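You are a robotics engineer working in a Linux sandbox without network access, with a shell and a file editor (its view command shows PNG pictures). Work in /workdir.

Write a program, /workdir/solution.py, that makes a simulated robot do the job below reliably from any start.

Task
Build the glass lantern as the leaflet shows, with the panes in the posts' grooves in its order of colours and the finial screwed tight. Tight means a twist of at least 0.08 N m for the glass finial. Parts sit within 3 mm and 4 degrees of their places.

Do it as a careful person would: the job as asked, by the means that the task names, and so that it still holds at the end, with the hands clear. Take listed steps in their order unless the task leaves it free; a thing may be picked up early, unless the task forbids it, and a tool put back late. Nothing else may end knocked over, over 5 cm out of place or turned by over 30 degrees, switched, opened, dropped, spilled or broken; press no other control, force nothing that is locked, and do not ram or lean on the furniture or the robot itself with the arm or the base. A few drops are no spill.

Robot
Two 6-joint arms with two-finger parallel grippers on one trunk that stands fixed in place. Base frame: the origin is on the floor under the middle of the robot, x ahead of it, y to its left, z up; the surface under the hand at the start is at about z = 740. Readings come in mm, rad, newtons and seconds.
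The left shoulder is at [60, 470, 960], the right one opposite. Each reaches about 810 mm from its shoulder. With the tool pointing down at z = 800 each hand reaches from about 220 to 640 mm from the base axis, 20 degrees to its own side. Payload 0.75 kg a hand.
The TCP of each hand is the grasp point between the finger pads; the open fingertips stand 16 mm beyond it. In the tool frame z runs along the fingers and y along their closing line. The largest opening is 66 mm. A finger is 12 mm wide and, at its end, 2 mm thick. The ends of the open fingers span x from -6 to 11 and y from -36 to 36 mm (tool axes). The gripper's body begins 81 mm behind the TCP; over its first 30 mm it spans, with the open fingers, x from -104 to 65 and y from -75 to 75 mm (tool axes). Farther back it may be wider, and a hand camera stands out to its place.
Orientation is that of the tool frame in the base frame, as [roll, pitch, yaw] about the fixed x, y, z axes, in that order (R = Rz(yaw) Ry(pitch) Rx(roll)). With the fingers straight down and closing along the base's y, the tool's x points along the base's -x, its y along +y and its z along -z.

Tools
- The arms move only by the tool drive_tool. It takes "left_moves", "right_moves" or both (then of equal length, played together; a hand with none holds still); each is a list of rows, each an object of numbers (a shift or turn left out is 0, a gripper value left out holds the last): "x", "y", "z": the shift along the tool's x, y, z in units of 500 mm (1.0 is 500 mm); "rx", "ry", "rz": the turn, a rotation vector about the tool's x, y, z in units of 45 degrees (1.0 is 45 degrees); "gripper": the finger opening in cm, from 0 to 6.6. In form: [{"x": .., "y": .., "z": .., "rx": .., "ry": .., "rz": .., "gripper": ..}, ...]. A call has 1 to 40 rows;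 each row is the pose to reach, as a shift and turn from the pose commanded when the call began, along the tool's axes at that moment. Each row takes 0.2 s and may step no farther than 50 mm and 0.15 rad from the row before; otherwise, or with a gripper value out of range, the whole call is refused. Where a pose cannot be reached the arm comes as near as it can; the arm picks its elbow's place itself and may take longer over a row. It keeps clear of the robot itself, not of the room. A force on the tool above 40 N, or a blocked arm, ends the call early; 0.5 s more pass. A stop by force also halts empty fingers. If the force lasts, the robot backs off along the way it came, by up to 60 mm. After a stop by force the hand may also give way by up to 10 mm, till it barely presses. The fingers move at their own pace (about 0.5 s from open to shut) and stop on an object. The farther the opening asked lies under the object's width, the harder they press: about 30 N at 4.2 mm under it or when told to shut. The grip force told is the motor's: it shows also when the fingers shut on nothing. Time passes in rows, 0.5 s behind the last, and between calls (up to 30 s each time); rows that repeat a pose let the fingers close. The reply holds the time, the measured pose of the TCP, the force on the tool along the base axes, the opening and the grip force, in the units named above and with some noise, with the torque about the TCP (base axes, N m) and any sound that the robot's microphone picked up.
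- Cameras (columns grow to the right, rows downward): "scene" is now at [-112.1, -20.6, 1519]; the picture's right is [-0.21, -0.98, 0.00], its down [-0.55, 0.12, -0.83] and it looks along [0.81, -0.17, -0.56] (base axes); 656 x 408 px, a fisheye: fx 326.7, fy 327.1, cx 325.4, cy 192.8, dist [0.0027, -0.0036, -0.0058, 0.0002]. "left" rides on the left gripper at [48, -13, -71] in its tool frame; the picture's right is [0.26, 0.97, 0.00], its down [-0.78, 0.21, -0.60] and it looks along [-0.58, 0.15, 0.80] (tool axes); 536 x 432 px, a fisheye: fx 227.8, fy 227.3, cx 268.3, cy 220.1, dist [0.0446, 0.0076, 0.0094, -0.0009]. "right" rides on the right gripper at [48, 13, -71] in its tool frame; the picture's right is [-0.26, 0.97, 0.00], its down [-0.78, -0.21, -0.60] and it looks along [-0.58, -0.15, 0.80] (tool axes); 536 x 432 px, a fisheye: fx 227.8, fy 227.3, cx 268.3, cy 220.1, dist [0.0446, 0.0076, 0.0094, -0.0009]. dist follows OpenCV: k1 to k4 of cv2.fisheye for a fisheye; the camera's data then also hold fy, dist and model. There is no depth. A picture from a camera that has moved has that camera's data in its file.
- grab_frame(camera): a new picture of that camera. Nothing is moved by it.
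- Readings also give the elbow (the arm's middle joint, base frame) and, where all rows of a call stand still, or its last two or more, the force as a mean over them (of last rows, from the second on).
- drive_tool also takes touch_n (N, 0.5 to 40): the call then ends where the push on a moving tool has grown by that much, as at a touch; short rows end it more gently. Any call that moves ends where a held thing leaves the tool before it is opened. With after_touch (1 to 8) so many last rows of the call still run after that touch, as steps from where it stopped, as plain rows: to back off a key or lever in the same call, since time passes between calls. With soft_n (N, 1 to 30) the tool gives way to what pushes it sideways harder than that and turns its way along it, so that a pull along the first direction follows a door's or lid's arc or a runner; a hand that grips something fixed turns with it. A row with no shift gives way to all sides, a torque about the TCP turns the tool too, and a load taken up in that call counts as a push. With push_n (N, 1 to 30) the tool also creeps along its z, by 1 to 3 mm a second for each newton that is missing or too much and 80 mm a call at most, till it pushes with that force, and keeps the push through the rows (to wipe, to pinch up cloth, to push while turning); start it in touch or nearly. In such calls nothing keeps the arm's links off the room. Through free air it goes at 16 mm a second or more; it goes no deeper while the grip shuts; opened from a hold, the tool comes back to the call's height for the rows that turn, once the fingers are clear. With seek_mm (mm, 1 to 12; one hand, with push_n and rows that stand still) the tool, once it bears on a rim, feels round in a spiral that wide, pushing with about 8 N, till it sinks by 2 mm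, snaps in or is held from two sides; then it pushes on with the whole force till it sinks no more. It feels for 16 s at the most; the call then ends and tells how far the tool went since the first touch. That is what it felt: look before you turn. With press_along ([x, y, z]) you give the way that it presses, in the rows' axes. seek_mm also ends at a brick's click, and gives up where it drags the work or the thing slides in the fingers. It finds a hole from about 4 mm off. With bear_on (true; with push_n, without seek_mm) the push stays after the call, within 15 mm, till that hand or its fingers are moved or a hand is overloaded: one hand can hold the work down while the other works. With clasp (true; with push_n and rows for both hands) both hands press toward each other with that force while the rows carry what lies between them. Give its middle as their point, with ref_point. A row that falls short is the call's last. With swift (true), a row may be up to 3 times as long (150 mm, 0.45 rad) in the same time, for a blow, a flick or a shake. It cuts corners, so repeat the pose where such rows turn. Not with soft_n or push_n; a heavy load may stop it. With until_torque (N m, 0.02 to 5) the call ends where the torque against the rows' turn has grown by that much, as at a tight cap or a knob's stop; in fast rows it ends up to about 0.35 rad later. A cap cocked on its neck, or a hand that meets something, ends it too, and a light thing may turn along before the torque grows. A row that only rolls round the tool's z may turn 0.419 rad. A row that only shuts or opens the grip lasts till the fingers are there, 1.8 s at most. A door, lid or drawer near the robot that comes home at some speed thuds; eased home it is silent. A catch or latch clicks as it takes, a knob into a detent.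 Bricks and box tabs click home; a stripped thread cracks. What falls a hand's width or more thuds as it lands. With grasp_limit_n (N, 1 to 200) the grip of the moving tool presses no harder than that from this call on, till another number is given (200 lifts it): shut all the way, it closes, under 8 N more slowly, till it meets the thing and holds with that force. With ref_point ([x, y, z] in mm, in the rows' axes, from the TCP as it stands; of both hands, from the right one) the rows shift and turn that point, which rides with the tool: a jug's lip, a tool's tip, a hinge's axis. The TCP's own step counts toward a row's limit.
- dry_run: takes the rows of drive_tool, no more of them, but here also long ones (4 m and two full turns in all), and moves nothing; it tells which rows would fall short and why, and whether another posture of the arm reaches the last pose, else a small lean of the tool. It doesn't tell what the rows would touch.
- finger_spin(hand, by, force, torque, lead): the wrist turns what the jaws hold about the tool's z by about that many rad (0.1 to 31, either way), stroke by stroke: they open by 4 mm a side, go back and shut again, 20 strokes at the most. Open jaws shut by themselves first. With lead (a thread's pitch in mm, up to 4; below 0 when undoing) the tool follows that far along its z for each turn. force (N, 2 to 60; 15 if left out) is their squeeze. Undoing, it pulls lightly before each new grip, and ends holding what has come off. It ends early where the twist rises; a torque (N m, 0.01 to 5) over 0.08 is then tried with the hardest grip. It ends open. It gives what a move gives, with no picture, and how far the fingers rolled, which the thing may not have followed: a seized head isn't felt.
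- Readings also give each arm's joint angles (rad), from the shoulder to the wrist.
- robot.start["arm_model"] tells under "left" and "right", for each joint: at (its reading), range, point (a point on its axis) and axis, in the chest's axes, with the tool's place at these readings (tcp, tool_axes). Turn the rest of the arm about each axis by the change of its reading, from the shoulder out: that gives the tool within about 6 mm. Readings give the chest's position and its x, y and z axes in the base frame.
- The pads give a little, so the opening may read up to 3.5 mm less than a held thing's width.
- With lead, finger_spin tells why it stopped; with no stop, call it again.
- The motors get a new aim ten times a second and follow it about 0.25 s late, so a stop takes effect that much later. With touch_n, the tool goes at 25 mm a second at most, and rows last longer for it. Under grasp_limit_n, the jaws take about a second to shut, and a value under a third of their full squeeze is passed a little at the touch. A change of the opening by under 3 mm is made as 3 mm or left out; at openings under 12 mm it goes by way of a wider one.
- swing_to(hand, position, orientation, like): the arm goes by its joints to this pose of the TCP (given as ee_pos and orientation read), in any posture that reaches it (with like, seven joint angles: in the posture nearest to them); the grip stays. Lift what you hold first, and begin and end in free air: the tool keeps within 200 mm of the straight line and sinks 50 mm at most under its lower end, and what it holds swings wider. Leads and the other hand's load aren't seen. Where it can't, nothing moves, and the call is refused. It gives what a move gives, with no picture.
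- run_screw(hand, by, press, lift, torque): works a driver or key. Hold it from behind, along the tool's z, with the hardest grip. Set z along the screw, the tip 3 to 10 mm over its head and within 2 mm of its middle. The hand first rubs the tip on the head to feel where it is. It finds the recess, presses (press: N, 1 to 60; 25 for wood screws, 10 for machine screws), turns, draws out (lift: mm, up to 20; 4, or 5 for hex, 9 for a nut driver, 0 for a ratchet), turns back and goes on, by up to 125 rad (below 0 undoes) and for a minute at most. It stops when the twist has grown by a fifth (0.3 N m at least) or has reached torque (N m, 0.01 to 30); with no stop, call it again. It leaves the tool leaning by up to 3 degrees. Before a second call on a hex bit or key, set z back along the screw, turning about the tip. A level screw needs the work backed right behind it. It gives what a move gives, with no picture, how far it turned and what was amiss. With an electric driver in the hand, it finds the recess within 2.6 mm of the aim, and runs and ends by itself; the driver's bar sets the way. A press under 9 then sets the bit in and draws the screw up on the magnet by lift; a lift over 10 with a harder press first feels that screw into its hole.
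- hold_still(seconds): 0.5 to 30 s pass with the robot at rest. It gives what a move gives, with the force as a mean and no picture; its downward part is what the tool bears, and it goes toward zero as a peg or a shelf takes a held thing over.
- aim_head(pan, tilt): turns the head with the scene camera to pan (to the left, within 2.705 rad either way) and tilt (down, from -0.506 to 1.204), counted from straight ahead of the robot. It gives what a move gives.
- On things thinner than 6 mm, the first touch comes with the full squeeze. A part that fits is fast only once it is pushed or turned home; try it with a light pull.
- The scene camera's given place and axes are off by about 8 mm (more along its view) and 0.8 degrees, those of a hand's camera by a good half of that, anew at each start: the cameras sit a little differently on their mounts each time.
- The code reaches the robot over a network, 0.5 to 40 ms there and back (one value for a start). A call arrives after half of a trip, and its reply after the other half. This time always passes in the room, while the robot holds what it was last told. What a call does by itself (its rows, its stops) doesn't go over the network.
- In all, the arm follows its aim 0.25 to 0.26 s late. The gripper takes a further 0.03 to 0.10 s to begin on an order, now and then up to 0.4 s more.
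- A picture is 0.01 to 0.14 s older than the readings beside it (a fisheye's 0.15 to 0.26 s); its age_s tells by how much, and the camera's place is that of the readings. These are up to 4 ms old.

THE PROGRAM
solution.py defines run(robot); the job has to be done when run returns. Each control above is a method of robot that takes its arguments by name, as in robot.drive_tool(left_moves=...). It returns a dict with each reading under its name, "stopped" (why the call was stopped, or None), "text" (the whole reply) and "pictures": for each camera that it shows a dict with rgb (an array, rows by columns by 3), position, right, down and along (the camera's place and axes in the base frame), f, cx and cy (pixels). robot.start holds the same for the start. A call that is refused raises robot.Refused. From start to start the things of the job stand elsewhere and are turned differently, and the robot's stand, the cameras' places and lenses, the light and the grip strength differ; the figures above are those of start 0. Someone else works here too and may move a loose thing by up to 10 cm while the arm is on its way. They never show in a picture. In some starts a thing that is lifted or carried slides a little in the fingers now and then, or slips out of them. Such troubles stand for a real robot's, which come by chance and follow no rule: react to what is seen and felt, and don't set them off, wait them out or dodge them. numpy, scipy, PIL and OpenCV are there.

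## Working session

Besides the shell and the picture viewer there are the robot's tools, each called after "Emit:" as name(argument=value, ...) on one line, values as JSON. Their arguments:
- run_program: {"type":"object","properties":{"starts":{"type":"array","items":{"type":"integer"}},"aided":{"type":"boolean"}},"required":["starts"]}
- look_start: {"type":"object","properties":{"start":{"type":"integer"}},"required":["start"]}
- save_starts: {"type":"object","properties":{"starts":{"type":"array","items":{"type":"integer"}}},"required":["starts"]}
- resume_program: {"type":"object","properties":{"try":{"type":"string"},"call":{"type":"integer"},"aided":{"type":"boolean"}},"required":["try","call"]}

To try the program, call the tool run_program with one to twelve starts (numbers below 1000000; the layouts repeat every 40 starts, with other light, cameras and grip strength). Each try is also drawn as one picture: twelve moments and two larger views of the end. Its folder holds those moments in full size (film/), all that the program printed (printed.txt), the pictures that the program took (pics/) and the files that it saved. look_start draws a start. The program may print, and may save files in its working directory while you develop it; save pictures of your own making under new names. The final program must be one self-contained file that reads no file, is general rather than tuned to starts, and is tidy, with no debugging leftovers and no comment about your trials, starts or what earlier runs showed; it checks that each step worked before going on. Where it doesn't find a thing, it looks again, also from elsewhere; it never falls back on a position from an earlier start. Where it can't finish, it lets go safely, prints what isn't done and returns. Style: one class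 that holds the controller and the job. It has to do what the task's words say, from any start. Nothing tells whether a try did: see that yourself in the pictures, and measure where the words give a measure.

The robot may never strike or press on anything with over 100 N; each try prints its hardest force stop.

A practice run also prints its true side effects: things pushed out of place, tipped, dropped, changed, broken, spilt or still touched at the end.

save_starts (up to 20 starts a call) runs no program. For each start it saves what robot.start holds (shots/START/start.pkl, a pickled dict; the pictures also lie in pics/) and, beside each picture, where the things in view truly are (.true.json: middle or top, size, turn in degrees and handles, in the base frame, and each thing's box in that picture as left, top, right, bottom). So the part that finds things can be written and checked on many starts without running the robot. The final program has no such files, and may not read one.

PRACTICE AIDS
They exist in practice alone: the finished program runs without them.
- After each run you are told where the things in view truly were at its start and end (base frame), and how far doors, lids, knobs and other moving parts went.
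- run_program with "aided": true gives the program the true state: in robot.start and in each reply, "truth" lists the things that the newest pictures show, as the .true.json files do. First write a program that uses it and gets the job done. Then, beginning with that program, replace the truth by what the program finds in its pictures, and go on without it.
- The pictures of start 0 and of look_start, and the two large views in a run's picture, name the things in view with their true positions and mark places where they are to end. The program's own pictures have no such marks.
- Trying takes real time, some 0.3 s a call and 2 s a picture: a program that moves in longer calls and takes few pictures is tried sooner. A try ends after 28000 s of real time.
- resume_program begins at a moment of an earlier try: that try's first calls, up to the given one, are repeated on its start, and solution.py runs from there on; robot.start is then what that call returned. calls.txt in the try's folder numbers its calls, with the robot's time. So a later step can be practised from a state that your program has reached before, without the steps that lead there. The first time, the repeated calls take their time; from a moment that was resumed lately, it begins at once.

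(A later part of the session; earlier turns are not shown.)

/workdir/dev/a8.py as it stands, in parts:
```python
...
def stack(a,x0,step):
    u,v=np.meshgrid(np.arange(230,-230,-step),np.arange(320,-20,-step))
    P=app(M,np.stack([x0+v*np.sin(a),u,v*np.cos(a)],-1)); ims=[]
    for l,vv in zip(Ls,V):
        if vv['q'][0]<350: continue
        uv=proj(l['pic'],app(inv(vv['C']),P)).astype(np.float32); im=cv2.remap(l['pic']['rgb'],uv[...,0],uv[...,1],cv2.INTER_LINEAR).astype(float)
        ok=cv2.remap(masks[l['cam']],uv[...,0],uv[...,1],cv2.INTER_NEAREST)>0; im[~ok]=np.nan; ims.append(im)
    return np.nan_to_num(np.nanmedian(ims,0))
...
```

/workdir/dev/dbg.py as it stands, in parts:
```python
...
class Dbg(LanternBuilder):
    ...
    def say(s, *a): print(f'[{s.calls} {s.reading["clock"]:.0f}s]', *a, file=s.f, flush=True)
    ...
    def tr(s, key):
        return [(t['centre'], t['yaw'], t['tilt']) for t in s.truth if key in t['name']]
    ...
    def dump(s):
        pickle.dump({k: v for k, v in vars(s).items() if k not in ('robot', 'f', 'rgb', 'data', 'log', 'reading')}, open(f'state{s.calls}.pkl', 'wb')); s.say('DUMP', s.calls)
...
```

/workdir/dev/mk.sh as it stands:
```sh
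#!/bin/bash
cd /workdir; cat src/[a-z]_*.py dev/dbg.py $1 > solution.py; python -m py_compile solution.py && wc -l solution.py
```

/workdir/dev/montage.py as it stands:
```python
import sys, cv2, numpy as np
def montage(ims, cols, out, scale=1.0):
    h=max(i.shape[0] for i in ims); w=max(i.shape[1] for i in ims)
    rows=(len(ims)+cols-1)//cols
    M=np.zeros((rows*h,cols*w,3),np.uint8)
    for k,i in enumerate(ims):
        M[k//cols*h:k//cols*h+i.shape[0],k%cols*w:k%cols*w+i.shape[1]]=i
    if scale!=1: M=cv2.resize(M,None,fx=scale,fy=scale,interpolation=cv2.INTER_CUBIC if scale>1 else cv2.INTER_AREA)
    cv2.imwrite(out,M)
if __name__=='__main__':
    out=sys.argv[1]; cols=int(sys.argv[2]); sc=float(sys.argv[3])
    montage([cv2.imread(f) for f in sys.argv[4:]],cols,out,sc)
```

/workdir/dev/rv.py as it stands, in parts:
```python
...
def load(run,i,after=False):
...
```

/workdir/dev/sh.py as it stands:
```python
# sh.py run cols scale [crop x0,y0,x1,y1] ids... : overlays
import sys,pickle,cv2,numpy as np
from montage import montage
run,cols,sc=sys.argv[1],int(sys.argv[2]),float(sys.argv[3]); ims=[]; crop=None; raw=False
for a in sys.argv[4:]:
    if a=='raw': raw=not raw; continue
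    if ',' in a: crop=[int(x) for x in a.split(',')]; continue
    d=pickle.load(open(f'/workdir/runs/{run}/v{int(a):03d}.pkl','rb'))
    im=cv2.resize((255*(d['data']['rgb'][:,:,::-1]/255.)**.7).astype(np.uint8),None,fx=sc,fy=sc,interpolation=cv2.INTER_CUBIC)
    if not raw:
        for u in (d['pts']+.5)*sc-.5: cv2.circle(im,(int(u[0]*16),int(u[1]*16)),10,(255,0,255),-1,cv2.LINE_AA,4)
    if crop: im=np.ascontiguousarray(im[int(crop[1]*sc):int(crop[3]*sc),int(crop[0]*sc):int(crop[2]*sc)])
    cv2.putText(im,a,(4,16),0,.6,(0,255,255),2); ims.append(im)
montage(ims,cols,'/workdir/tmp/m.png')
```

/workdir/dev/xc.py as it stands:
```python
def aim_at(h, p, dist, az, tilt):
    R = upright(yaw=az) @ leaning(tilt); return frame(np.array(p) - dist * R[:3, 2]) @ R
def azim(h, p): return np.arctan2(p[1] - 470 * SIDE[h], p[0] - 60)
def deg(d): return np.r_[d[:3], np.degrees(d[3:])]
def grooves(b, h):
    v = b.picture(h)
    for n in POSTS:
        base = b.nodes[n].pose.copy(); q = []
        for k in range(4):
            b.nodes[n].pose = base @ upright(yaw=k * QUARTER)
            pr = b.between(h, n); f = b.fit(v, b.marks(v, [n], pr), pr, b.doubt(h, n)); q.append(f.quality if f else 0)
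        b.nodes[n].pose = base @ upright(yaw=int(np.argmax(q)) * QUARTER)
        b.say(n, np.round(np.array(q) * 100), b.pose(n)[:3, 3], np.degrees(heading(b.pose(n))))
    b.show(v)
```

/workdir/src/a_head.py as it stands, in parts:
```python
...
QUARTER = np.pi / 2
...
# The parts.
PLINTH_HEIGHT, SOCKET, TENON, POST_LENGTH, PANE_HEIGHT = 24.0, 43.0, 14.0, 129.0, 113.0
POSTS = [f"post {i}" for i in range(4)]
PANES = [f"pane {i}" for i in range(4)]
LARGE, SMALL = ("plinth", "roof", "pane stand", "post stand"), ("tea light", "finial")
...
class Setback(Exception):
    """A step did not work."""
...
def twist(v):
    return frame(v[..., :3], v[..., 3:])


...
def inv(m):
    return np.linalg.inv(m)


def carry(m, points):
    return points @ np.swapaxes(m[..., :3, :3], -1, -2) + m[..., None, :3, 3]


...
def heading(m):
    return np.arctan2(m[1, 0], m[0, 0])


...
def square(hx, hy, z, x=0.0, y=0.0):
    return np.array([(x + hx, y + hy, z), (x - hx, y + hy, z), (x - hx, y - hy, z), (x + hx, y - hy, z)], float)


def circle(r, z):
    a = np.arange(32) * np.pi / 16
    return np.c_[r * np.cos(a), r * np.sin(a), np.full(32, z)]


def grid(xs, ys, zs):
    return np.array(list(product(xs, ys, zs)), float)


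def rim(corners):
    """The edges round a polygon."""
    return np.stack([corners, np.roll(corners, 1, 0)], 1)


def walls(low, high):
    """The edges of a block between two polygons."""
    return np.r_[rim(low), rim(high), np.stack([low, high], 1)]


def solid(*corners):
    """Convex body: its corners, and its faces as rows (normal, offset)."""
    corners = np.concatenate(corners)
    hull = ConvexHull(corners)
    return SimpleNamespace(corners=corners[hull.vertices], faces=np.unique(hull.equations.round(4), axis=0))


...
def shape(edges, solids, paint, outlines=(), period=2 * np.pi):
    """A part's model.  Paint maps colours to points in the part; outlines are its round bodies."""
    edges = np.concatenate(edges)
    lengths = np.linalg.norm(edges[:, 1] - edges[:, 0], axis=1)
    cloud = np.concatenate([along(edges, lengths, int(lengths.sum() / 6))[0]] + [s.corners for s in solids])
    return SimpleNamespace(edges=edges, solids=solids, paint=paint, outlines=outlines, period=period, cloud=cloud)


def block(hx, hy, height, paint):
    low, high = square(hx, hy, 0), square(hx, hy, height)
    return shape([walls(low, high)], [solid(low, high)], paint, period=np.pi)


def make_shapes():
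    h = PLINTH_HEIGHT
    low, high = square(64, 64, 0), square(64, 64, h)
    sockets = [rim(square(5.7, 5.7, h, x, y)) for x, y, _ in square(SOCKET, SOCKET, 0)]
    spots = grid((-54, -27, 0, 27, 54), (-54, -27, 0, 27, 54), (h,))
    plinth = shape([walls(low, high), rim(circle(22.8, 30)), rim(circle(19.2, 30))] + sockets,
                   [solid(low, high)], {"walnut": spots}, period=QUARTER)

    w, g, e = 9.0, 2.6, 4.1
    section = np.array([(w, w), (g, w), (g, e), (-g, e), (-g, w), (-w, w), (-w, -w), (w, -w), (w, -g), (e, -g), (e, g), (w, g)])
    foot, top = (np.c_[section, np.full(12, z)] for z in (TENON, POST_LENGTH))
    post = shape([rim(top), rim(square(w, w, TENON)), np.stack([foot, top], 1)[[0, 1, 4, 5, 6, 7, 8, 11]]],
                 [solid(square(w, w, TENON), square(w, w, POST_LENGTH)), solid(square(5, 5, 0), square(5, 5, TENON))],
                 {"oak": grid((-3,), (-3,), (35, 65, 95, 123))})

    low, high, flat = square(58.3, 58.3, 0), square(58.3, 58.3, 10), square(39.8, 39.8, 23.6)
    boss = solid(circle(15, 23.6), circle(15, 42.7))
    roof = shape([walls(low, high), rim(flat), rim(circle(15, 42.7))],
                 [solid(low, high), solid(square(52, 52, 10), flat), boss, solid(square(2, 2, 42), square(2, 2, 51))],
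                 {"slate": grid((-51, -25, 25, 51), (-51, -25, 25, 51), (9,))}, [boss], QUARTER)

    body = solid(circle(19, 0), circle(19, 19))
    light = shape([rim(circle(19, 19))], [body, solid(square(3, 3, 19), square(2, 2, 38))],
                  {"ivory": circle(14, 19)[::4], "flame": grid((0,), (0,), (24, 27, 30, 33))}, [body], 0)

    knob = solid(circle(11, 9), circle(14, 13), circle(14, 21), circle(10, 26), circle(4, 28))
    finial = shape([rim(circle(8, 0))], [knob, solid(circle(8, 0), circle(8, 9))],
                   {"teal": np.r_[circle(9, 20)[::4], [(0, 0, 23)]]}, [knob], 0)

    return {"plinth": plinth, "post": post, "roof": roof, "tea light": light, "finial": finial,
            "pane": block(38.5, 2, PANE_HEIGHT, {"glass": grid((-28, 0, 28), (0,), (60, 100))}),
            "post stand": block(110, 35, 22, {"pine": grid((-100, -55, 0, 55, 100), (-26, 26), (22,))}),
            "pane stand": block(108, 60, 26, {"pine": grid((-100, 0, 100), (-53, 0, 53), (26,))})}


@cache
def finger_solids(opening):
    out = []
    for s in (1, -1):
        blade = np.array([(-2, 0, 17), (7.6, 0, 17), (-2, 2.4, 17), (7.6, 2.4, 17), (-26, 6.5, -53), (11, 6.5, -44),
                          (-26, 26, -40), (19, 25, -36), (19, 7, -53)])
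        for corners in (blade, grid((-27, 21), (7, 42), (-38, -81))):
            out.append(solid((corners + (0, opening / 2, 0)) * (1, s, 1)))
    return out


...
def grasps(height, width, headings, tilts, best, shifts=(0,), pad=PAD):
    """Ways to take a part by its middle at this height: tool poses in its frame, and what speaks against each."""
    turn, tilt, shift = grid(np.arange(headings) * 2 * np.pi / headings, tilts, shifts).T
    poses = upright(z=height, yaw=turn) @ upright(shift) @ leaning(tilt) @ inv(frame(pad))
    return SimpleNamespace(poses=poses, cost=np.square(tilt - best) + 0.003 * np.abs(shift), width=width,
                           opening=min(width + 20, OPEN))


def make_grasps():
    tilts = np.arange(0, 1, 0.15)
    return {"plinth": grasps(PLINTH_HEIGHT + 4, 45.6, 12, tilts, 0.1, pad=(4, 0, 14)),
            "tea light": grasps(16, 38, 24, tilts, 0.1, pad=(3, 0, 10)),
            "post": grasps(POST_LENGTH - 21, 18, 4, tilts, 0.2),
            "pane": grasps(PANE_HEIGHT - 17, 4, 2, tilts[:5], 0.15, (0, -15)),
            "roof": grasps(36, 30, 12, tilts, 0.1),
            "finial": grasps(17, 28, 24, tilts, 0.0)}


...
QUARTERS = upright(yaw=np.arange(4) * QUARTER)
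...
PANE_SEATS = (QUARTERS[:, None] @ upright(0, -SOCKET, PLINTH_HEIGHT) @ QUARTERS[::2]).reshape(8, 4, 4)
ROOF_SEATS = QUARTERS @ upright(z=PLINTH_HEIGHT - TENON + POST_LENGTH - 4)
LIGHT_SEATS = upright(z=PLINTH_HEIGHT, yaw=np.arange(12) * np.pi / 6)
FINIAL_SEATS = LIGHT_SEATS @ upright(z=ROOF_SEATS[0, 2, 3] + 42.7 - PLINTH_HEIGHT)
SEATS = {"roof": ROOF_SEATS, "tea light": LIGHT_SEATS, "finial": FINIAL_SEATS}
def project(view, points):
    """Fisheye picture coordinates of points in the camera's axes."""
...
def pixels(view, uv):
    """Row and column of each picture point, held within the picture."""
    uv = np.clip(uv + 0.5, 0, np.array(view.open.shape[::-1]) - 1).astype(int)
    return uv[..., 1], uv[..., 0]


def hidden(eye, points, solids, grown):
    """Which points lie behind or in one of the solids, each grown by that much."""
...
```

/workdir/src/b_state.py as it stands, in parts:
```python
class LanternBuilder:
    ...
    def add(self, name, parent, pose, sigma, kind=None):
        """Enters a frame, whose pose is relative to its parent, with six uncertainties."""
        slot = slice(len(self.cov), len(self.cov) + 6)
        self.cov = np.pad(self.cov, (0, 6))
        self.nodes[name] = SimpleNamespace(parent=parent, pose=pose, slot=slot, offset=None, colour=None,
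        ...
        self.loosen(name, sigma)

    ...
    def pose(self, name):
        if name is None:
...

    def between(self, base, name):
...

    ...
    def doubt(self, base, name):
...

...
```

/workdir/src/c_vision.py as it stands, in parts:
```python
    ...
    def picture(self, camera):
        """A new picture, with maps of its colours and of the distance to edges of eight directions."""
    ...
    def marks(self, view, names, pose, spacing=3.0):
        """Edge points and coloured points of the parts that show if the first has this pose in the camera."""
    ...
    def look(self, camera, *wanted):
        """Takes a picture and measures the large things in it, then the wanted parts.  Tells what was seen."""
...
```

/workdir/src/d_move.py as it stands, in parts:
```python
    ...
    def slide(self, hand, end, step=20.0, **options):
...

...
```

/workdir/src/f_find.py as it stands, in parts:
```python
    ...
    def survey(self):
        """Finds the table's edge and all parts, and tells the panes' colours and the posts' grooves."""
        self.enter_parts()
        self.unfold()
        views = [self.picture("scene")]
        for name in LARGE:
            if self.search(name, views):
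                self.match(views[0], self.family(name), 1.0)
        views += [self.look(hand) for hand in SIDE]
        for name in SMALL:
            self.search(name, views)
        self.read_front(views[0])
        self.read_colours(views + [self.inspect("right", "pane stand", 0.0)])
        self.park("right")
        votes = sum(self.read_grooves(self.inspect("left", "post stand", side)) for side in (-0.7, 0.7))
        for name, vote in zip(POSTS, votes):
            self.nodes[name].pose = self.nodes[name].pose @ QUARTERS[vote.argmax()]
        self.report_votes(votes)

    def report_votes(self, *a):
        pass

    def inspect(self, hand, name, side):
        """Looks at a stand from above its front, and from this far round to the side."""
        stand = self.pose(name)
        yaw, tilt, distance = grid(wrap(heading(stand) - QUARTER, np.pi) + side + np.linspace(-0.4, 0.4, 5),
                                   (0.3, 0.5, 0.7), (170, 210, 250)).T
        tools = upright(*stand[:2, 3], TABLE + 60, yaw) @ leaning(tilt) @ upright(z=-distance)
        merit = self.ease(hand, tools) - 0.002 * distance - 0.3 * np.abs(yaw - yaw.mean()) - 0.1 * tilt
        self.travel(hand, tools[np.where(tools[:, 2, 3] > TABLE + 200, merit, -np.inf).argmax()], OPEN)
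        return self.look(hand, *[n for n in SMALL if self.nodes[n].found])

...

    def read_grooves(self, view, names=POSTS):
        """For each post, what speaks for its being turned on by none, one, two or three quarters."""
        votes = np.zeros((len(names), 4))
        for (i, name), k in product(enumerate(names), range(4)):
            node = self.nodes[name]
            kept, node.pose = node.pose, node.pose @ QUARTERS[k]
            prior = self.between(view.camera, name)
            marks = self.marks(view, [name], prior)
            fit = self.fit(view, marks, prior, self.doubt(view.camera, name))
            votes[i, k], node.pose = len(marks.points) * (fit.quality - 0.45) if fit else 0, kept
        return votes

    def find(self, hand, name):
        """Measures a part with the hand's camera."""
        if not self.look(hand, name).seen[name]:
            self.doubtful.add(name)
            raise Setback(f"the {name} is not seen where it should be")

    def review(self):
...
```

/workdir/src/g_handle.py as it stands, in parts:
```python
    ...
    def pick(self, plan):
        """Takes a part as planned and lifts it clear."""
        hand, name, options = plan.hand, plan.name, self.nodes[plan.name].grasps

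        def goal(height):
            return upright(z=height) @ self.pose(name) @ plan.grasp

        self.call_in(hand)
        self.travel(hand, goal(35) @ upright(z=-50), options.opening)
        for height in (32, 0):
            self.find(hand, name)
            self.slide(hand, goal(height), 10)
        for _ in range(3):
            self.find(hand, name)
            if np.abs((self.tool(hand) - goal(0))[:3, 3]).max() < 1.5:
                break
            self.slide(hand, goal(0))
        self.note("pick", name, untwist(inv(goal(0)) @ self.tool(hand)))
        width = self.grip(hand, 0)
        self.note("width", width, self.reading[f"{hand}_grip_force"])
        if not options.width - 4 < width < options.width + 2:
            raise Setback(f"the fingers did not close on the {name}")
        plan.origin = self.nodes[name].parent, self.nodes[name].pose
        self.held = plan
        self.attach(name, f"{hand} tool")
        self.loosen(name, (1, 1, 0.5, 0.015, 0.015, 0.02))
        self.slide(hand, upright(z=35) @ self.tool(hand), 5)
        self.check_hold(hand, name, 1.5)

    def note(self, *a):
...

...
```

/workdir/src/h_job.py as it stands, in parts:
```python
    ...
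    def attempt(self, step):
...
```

```bash
cd /workdir; ls runs; cat shots/0/pics/*scene*.true.json | head -c 5000
```

```text
003_start3
004_start3
005_start3
005_start43
007_start45
007_start49
007_start56
007_start58
007_start59
007_start60
007_start67
007_start71
007_start77
007_start79
007_start81
007_start82
008_start3
009_start3
009_start49
010_start3
010_start49
011_start3
011_start49
012_start3
012_start49
013_start45
013_start47
013_start67
013_start70
014_start47
015_start47
015_start87
{"time_s": 0.0, "things": [{"name": "lantern plinth", "centre": [474.0, 9.0, 755.0], "size": [128.0, 128.0, 30.0], "yaw": 16.0, "tilt": 0, "foot_top_z": [740.0, 770.0], "box": [247, 280, 305, 333]}, {"name": "grooved corner post", "centre": [498.0, 343.0, 812.0], "size": [18.0, 18.0, 129.0], "yaw": -86.0, "tilt": 0, "foot_top_z": [748.0, 877.0], "box": [151, 281, 171, 312]}, {"name": "grooved corner post", "centre": [502.0, 288.0, 812.0], "size": [18.0, 18.0, 129.0], "yaw": -86.0, "tilt": 0, "foot_top_z": [748.0, 877.0], "box": [168, 279, 188, 309]}, {"name": "grooved corner post", "centre": [505.0, 233.0, 812.0], "size": [18.0, 18.0, 129.0], "yaw": 4.0, "tilt": 0, "foot_top_z": [748.0, 877.0]}, {"name": "grooved corner post", "centre": [509.0, 178.0, 812.0], "size": [18.0, 18.0, 129.0], "yaw": -176.0, "tilt": 0, "foot_top_z": [748.0, 877.0], "box": [205, 275, 221, 304]}, {"name": "teal lantern pane", "centre": [567.0, -211.0, 802.0], "size": [77.0, 4.0, 113.0], "yaw": -121.0, "tilt": 2, "foot_top_z": [746.0, 859.0], "box": [334, 251, 350, 270]}, {"name": "yellow lantern pane", "centre": [498.0, -170.0, 802.0], "size": [77.0, 4.0, 113.0], "yaw": -121.0, "tilt": 2, "foot_top_z": [746.0, 859.0], "box": [320, 263, 347, 289]}, {"name": "red lantern pane", "centre": [506.0, -305.0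, 802.0], "size": [77.0, 4.0, 113.0], "yaw": -121.0, "tilt": 2, "foot_top_z": [746.0, 859.0], "box": [364, 253, 391, 279]}, {"name": "blue lantern pane", "centre": [441.0, -266.0, 802.0], "size": [77.0, 4.0, 113.0], "yaw": -121.0, "tilt": 2, "foot_top_z": [746.0, 859.0], "box": [356, 269, 386, 298]}, {"name": "battery tea light", "centre": [330.0, -102.0, 759.0], "size": [38.0, 38.0, 38.0], "yaw": 74.0, "tilt": 0, "foot_top_z": [740.0, 778.0], "box": [316, 333, 330, 347]}, {"name": "lantern roof", "centre": [355.0, 293.0, 765.0], "size": [116.0, 116.0, 51.0], "yaw": 135.0, "tilt": 0, "foot_top_z": [740.0, 791.0], "box": [150, 322, 213, 381]}, {"name": "glass finial", "centre": [294.0, 59.0, 754.0], "size": [28.0, 28.0, 28.0], "yaw": -148.0, "tilt": 0, "foot_top_z": [740.0, 768.0], "box": [258, 354, 270, 366]}, {"name": "pane stand", "centre": [502.0, -237.0, 753.0], "size": [216.0, 120.0, 26.0], "yaw": -121.0, "tilt": 0, "foot_top_z": [740.0, 766.0], "box": [314, 269, 392, 309]}, {"name": "post stand", "centre": [503.0, 261.0, 751.0], "size": [220.0, 70.0, 22.0], "yaw": -86.0, "tilt": 0, "foot_top_z": [740.0, 762.0], "box": [156, 284, 231, 330]}]}
```

View /workdir/start0/pics/000_scene.png

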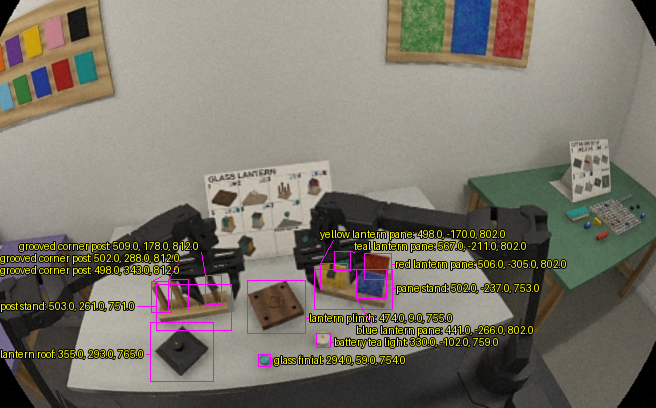

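```bash
cd /workdir; python - <<'E'
import re
p='src/a_head.py'; s=open(p).read()
a=s.index('def make_shapes'); b=s.index('@cache\ndef finger_solids')
s=s[:a]+'''def make_shapes():
    h = PLINTH_HEIGHT
    low, high = square(64, 64, 0), square(64, 64, h)
    sockets = [rim(square(5.9, 5.9, h, x, y)) for x, y, _ in square(SOCKET, SOCKET, 0)]
    ring = [rim(circle(22.4, h + 6)), rim(circle(19.9, h + 6))]
    spots = grid((-54, -27, 0, 27, 54), (-54, -27, 0, 27, 54), (h,))
    plinth = shape([walls(low, high)] + ring + sockets, [solid(low, high)], {"walnut": spots}, period=QUARTER)

    w, g, e = 9.0, 2.7, 4.1
    section = np.array([(w, w), (g, w), (g, e), (-g, e), (-g, w), (-w, w), (-w, -w), (w, -w), (w, -g), (e, -g), (e, g), (w, g)])
    foot, top = (np.c_[section, np.full(12, z)] for z in (TENON, POST_LENGTH))
    post = shape([rim(top), rim(square(w, w, TENON)), np.stack([foot, top], 1)[[0, 1, 4, 5, 6, 7, 8, 11]]],
                 [solid(square(w, w, TENON), square(w, w, POST_LENGTH)), solid(square(5, 5, 0), square(5, 5, TENON))],
                 {"oak": grid((-3,), (-3,), (35, 65, 95, 123))})

    hem, low, high = square(55.4, 55.4, 0), square(58, 58, SKIRT), square(58, 58, 11)
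    flat, boss = square(39.7, 39.7, 23.6), solid(circle(15.9, 23.6), circle(15.9, BOSS))
    roof = shape([rim(hem), walls(low, high), rim(flat), rim(circle(15.9, BOSS))],
                 [solid(hem, hem + (0, 0, SKIRT)), solid(low, high), solid(square(52, 52, 11), flat), boss,
                  solid(square(2, 2, BOSS), square(2, 2, BOSS + STUD))],
                 {"slate": grid((-51, -25, 25, 51), (-51, -25, 25, 51), (9,))}, [boss], QUARTER)

    body = solid(circle(19.2, 0), circle(19.2, 18.2))
    light = shape([rim(circle(19.2, 18.2))], [body, solid(square(3, 3, 18), square(2, 2, 38))],
                  {"ivory": circle(14, 18)[::4], "flame": grid((0,), (0,), (24, 27, 30, 33))}, [body], 0)

    knob = solid(circle(9, 9), circle(14, 12.7), circle(14, 22), circle(10, 26), circle(4, 28))
    finial = shape([rim(circle(8.9, 0)), rim(circle(14, 22))], [knob, solid(circle(8.9, 0), circle(8.9, 9))],
                   {"teal": np.r_[circle(9, 20)[::4], [(0, 0, 23)]]}, [knob], 0)

    return {"plinth": plinth, "post": post, "roof": roof, "tea light": light, "finial": finial,
            "pane": block(38.5, 2, PANE_HEIGHT, {"glass": grid((-28, 0, 28), (0,), (60, 100))}),
            "post stand": block(110, 35, 22, {"pine": grid((-100, -55, 0, 55, 100), (-26, 26), (22,))}),
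            "pane stand": block(108, 60, 26, {"pine": grid((-100, 0, 100), (-53, 0, 53), (26,))})}


'''+s[b:]
s=s.replace('PLINTH_HEIGHT, SOCKET, TENON, POST_LENGTH, PANE_HEIGHT = 24.0, 43.0, 14.0, 129.0, 113.0\n','PLINTH_HEIGHT, SOCKET, TENON, POST_LENGTH, PANE_HEIGHT = 24.0, 43.0, 14.0, 129.0, 113.0\nSKIRT, BOSS, STUD = 8.0, 43.0, 8.0\n')
s=s.replace('POST_LENGTH - 4)','POST_LENGTH - SKIRT)').replace('ROOF_SEATS[0, 2, 3] + 42.7 - PLINTH_HEIGHT','ROOF_SEATS[0, 2, 3] + BOSS - PLINTH_HEIGHT')
s=s.replace('grasps(PLINTH_HEIGHT + 4, 45.6,','grasps(PLINTH_HEIGHT + 4, 45,').replace('grasps(36, 30, 12','grasps(36, 32, 12')
open(p,'w').write(s)
E
grep -h votes runs/013_start*/dbg.txt | awk 'NR%2==0'; grep -h front runs/013*/dbg.txt | cut -c1-420; head -20 runs/013_start45/dbg.txt | cut -c1-250
```

```text
[13 28s] votes [[82, 91, 57, 45], [63, 38, 72, 99], [45, 83, 99, 59], [22, 83, 121, 73]]
[13 28s] votes [[101, 82, 61, 77], [53, 11, 60, 102], [47, 64, 90, 78], [29, 62, 87, 41]]
[13 29s] votes [[110, 110, 71, 76], [74, 44, 81, 111], [44, 81, 102, 67], [27, 88, 122, 89]]
[13 27s] votes [[105, 141, 96, 57], [86, 52, 89, 127], [60, 96, 116, 76], [68, 104, 118, 82]]
[13 28s] front (np.float64(-0.015), np.float64(241.2)) [('post 0', 167), ('post 1', -13), ('post 2', -103), ('post 3', -103)] ['yellow', 'blue', 'red', 'teal'] [([589.0, 358.0, 812.0], -104.0, 0), ([576.0, 304.0, 812.0], -104.0, 0), ([562.0, 251.0, 812.0], -14.0, 0), ([549.0, 198.0, 812.0], 166.0, 0)]
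[13 28s] front (np.float64(0.015), np.float64(226.0)) [('post 0', 94), ('post 1', 4), ('post 2', -86), ('post 3', -86)] ['yellow', 'blue', 'red', 'teal'] [([555.0, 251.0, 812.0], -85.0, 0), ([560.0, 197.0, 812.0], -85.0, 0), ([564.0, 142.0, 812.0], 5.0, 0), ([569.0, 87.0, 812.0], -175.0, 0)]
[13 29s] front (np.float64(-0.005), np.float64(242.2)) [('post 0', 66), ('post 1', -24), ('post 2', -114), ('post 3', -114)] ['yellow', 'blue', 'red', 'teal'] [([547.0, 467.0, 812.0], -114.0, 0), ([524.0, 417.0, 812.0], -114.0, 0), ([501.0, 367.0, 812.0], -24.0, 0), ([478.0, 317.0, 812.0], 156.0, 0)]
[13 27s] front (np.float64(-0.005), np.float64(292.0)) [('post 0', -175), ('post 1', 5), ('post 2', -85), ('post 3', -85)] ['yellow', 'blue', 'red', 'teal'] [([595.0, 374.0, 812.0], -85.0, 0), ([599.0, 319.0, 812.0], -85.0, 0), ([604.0, 264.0, 812.0], 5.0, 0), ([608.0, 209.0, 812.0], -175.0, 0)]
[4 8s] search plinth [505.2  73.4   0.2] 0.6
[4 8s] search roof [324.4 197.2   0.9] 0.6
[4 8s] search pane stand [ 514.3 -133.6    1.5] 0.56
[4 8s] search post stand [580.2 292.1   1.4] 0.5
[5 8s] look 2 left plinth 115 q0.83 c0.94 s0, roof 143 q0.68 c0.96 s1, pane stand 241 q0.75 c0.91 s2, post stand 312 q0.65 c0.72 s1, left tool 200 q0.90 c0.50 s4, plinth 408 q0.69 c0.93 s6, plinth 127 q0.86 c0.93 s2, roof 189 q0.71 c0.93 s1, pane sta
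[6 8s] look 3 right right tool 200 q0.95 c0.50 s2, plinth 227 q0.65 c0.67 s7, plinth 77 q0.39 c0.18 s1 NO, roof 87 q0.56 c0.69 s0, pane stand 278 q0.68 c0.78 s1, post stand 136 q0.41 c0.51 s1 NO
[6 8s] search tea light [ 346.7 -279.     0. ] 0.64
[6 8s] search finial [639.5 -97.6  -0. ] 0.52
[8 15s] look 4 right plinth 179 q0.76 c0.86 s6, plinth 277 q0.94 c0.87 s0, pane stand 330 q0.70 c0.81 s6, tea light 44 q0.76 c0.60 s0
[8 15s] votes [[0, 19, 3, 1], [1, 0, 0, 18], [1, 0, 15, 1], [22, 0, 1, 3]]
[11 24s] look 5 left plinth 285 q0.65 c0.78 s7, plinth 168 q0.88 c0.62 s1, post stand 413 q0.66 c0.88 s7
[13 28s] look 6 left post stand 377 q0.71 c0.64 s7
[13 28s] votes [[82, 91, 57, 45], [63, 38, 72, 99], [45, 83, 99, 59], [22, 83, 121, 73]]
[13 28s] front (np.float64(-0.015), np.float64(241.2)) [('post 0', 167), ('post 1', -13), ('post 2', -103), ('post 3', -103)] ['yellow', 'blue', 'red', 'teal'] [([589.0, 358.0, 812.0], -104.0, 0), ([576.0, 304.0, 812.0], -104.0, 0), ([562.0, 251.0, 8
[13 28s] DUMP 13
[15 34s] look 7 left plinth 451 q0.86 c0.72 s7, pane stand 349 q0.65 c0.61 s3
[17 36s] look 8 left plinth 393 q0.11 c0.46 s0 NO, pane stand 343 q0.62 c0.61 s2
[17 36s] Traceback (most recent call last):
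  File "solution.py", line 1215, in run
    try: job(b)
```

```bash
cd /workdir/dev; ls ../runs/013_start47 | head -30; python sh.py 013_start47 2 1.6 raw 5 6 raw 5 6
```

```text
calls.txt
dbg.txt
film
film.png
log.pkl
pics
printed.txt
solution.py
state13.pkl
state29.pkl
v002.pkl
v003.pkl
v004.pkl
v005.pkl
v006.pkl
v007.pkl
v008.pkl
v009.pkl
v010.pkl
v011.pkl
v012.pkl
v013.pkl
v014.pkl
v015.pkl
v016.pkl
v017.pkl
v018.pkl
v019.pkl
v020.pkl
v021.pkl
```

View /workdir/tmp/m.png

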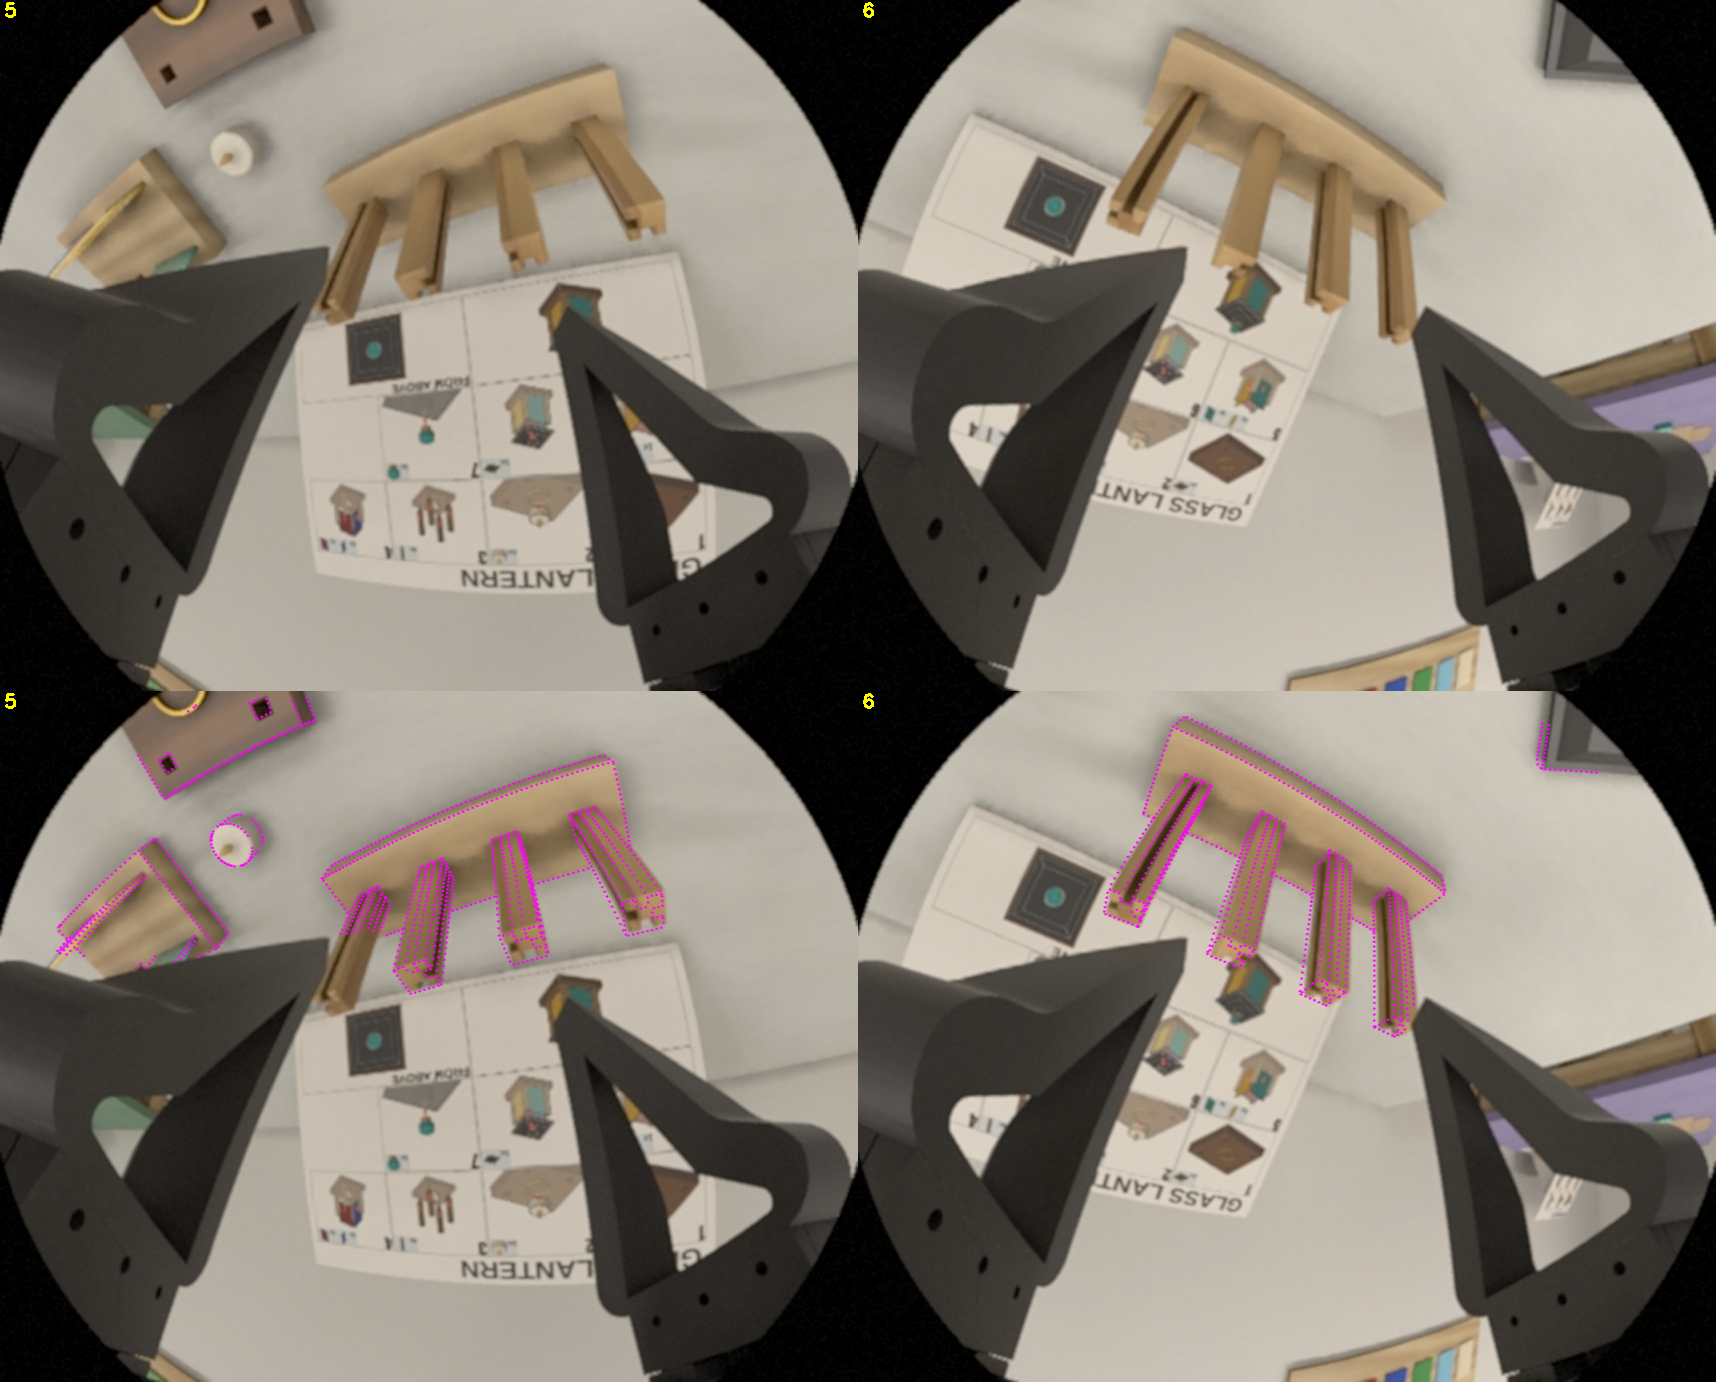

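```bash
cd /workdir/dev; cat > g1.py <<'E'
from rv import *
def notch(b,view,name):
    node=b.nodes[name]; res=[]
    for k in range(4):
        kept,node.pose=node.pose,node.pose@QUARTERS[k]
        prior=b.between(view.camera,name); marks=b.marks(view,[name],prior)
        fit=b.fit(view,marks,prior,b.doubt(view.camera,name)); node.pose=kept
        if fit: res.append((len(marks.points)*(fit.quality-.45),prior@twist(fit.shift)@inv(QUARTERS[k])))
    if not res: return
    P=max(res,key=lambda r:r[0])[1]
    def tone(pts):
        uv=np.float32(project(view,carry(P,pts)))
        return np.log(cv2.remap(view.rgb,uv[None,:,0],uv[None,:,1],cv2.INTER_LINEAR)[0]+10)
    top=np.median(tone(grid((-5.5,0,5.5),(-5.5,0,5.5),(POST_LENGTH,))[::2]),0)
    d=np.array([np.linalg.norm(tone(carry(Q,grid((5.8,7.2),(-1,1),(POST_LENGTH,))))-top,axis=1).mean() for Q in QUARTERS])
    return np.array([r[0] for r in res]).round(), (100*d).round(), round(np.linalg.norm(carry(P,np.array([[0,0,129.]]))))
for run in sys.argv[1:]:
  for i in (5,6):
    b,cam=load(run,i,True); v=b.picture(cam)
    for n in POSTS: print(run,i,n,notch(b,v,n))
E
python g1.py 013_start45 013_start47 013_start67 013_start70
```

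```text
013_start45 5 post 0 (array([37., 37., 23., 20.]), array([6., 6., 7., 7.], dtype=float32), 234)
013_start45 5 post 1 (array([41., 20., 39., 61.]), array([191.,   5.,  20.,  59.], dtype=float32), 201)
013_start45 5 post 2 (array([15., 31., 42., 23.]), array([  4.,  12., 103.,  69.], dtype=float32), 179)
013_start45 5 post 3 (array([24., 48., 66., 41.]), array([ 11.,  16., 201.,  71.], dtype=float32), 170)
013_start45 6 post 0 (array([55., 60., 41., 31.]), array([ 13., 175., 170.,  16.], dtype=float32), 162)
013_start45 6 post 1 (array([27., 23., 38., 43.]), array([77.,  3.,  6., 57.], dtype=float32), 173)
013_start45 6 post 2 (array([38., 59., 62., 39.]), array([  7.,   6., 194.,  80.], dtype=float32), 198)
013_start45 6 post 3 (array([ 2., 50., 62., 39.]), array([ 29.,  20., 175.,  45.], dtype=float32), 235)
013_start47 5 post 0 (array([50., 54., 30., 27.]), array([ 16., 133.,  44.,  11.], dtype=float32), 214)
013_start47 5 post 1 (array([37., 14., 32., 57.]), array([151.,  13.,  17.,  42.], dtype=float32), 185)
013_start47 5 post 2 (array([32., 23., 43., 54.]), array([  6.,  11., 111.,  56.], dtype=float32), 168)
013_start47 5 post 3 (array([27., 29., 47., 34.]), array([ 14.,  22., 189.,  70.], dtype=float32), 175)
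013_start47 6 post 0 (array([87., 67., 47., 69.]), array([ 15., 149.,  97.,  20.], dtype=float32), 178)
013_start47 6 post 1 (array([19.,  3., 28., 48.]), array([125.,   5.,   5.,  63.], dtype=float32), 181)
013_start47 6 post 2 (array([33., 51., 56., 38.]), array([ 11.,  13., 111.,  71.], dtype=float32), 200)
013_start47 6 post 3 (array([30., 58., 56., 30.]), array([ 43.,  30., 131.,  46.], dtype=float32), 231)
013_start67 5 post 0 (array([52., 55., 39., 38.]), array([ 11., 127.,  42.,  12.], dtype=float32), 213)
013_start67 5 post 1 (array([57., 28., 45., 72.]), array([170.,   6.,  21.,  60.], dtype=float32), 181)
013_start67 5 post 2 (array([10., 28., 44., 25.]), array([ 4., 17., 93., 69.], dtype=float32), 160)
013_start67 5 post 3 (array([34., 50., 57., 49.]), array([ 14.,  22., 198.,  57.], dtype=float32), 156)
013_start67 6 post 0 (array([65., 62., 38., 42.]), array([ 25., 151., 145.,  30.], dtype=float32), 158)
013_start67 6 post 1 (array([20., 22., 39., 41.]), array([82.,  5.,  5., 52.], dtype=float32), 166)
013_start67 6 post 2 (array([39., 61., 64., 43.]), array([ 10.,  10., 175.,  67.], dtype=float32), 190)
013_start67 6 post 3 (array([ 2., 51., 66., 39.]), array([ 29.,  23., 150.,  59.], dtype=float32), 225)
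013_start70 5 post 0 (array([45., 49., 34., 33.]), array([57., 24., 22., 75.], dtype=float32), 219)
013_start70 5 post 1 (array([58., 33., 47., 75.]), array([184.,  11.,  21., 101.], dtype=float32), 188)
013_start70 5 post 2 (array([18., 26., 43., 33.]), array([  8.,  17., 133.,  60.], dtype=float32), 170)
013_start70 5 post 3 (array([35., 47., 57., 44.]), array([ 14.,  21., 211.,  73.], dtype=float32), 169)
013_start70 6 post 0 (array([ 70., 101.,  68.,  37.]), array([ 12., 170., 149.,  29.], dtype=float32), 156)
013_start70 6 post 1 (array([37., 27., 48., 58.]), array([63.,  9.,  7., 71.], dtype=float32), 178)
013_start70 6 post 2 (array([50., 80., 81., 50.]), array([  9.,   7., 194.,  62.], dtype=float32), 210)
013_start70 6 post 3 (array([26., 55., 66., 40.]), array([ 28.,  20., 136.,  47.], dtype=float32), 251)
```

```bash
cd /workdir; python - <<'E'
p='src/f_find.py'; s=open(p).read()
s=s.replace('''        votes = sum(self.read_grooves(self.inspect("left", "post stand", side)) for side in (-0.7, 0.7))
        for name, vote in zip(POSTS, votes):
            self.nodes[name].pose = self.nodes[name].pose @ QUARTERS[vote.argmax()]
        self.report_votes(votes)
''','''        views = [self.inspect("left", "post stand", side) for side in (-0.7, 0.7)]
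        for name in POSTS:
            self.read_grooves(views, name)
''')
a=s.index('    def read_grooves'); b=s.index('    def find(')
s=s[:a]+'''    def read_grooves(self, views, name):
        """Turns a post's model so that its grooves lie where the top shows notches.  Tells if it had to."""
        node, notches = self.nodes[name], np.zeros(4)
        kept = node.pose
        for view in views:
            best, pose = 0, None
            for quarter in QUARTERS:
                node.pose = kept @ quarter
                prior = inv(view.pose) @ self.pose(name)
                marks = self.marks(view, [name], prior)
                fit = self.fit(view, marks, prior, self.doubt(view.camera, name))
                if fit and len(marks.points) * (fit.quality - 0.4) > best:
                    best, pose = len(marks.points) * (fit.quality - 0.4), prior @ twist(fit.shift) @ inv(quarter)
            if pose is None or hidden(view.pose[:3, 3], carry(view.pose @ pose, square(9, 9, POST_LENGTH)), view.robot, 0).any():
                continue
            spots = np.r_[square(5.5, 5.5, POST_LENGTH)[None], carry(QUARTERS, square(0.7, 1, POST_LENGTH, 6.5))]
            tones = np.log(view.rgb[pixels(view, project(view, carry(pose, spots)))] + 10)
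            notches += np.linalg.norm(tones[1:] - np.median(tones[0], axis=0), axis=2).mean(1) ** 0.5
        turn = (notches + np.roll(notches, -1)).argmax()
        self.note("grooves", name, notches * 10, turn)
        node.pose = kept @ QUARTERS[turn]
        return turn > 0

'''+s[b:]
s=s.replace('''        if not self.look(hand, name).seen[name]:
            self.doubtful.add(name)
            raise Setback(f"the {name} is not seen where it should be")
''','''        view = self.look(hand, name)
        if not view.seen[name]:
            self.doubtful.add(name)
            raise Setback(f"the {name} is not seen where it should be")
        return view
''')
s=s.replace("TABLE + 60, yaw)","TABLE + 100, yaw)").replace("(170, 210, 250)","(140, 180, 220)")
open(p,'w').write(s)
p='src/g_handle.py'; s=open(p).read()
s=s.replace('''        for height in (32, 0):
            self.find(hand, name)
            self.slide(hand, goal(height), 10)
''','''        view = self.find(hand, name)
        if name in POSTS and self.read_grooves([view], name):
            raise Setback(f"the grooves of {name} face another way")
        self.slide(hand, goal(32), 10)
        self.find(hand, name)
        self.slide(hand, goal(0), 10)
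''')
open(p,'w').write(s)
E
cat > dev/x5.py <<'E'
def job(b):
    b.survey(); b.say('front', b.front, [(n, round(np.degrees(heading(b.pose(n))))) for n in POSTS], [b.nodes[n].colour for n in PANES], [t[1] for t in b.tr('corner post')][::-1]); b.dump()
    b.attempt(b.lay_out); b.dump()
    b.attempt(b.fit_light); b.dump()
    for i in range(4): b.attempt(b.fit_post); b.dump()
E
dev/mk.sh "dev/xc.py dev/x5.py"
```

```text
1317 solution.py
```

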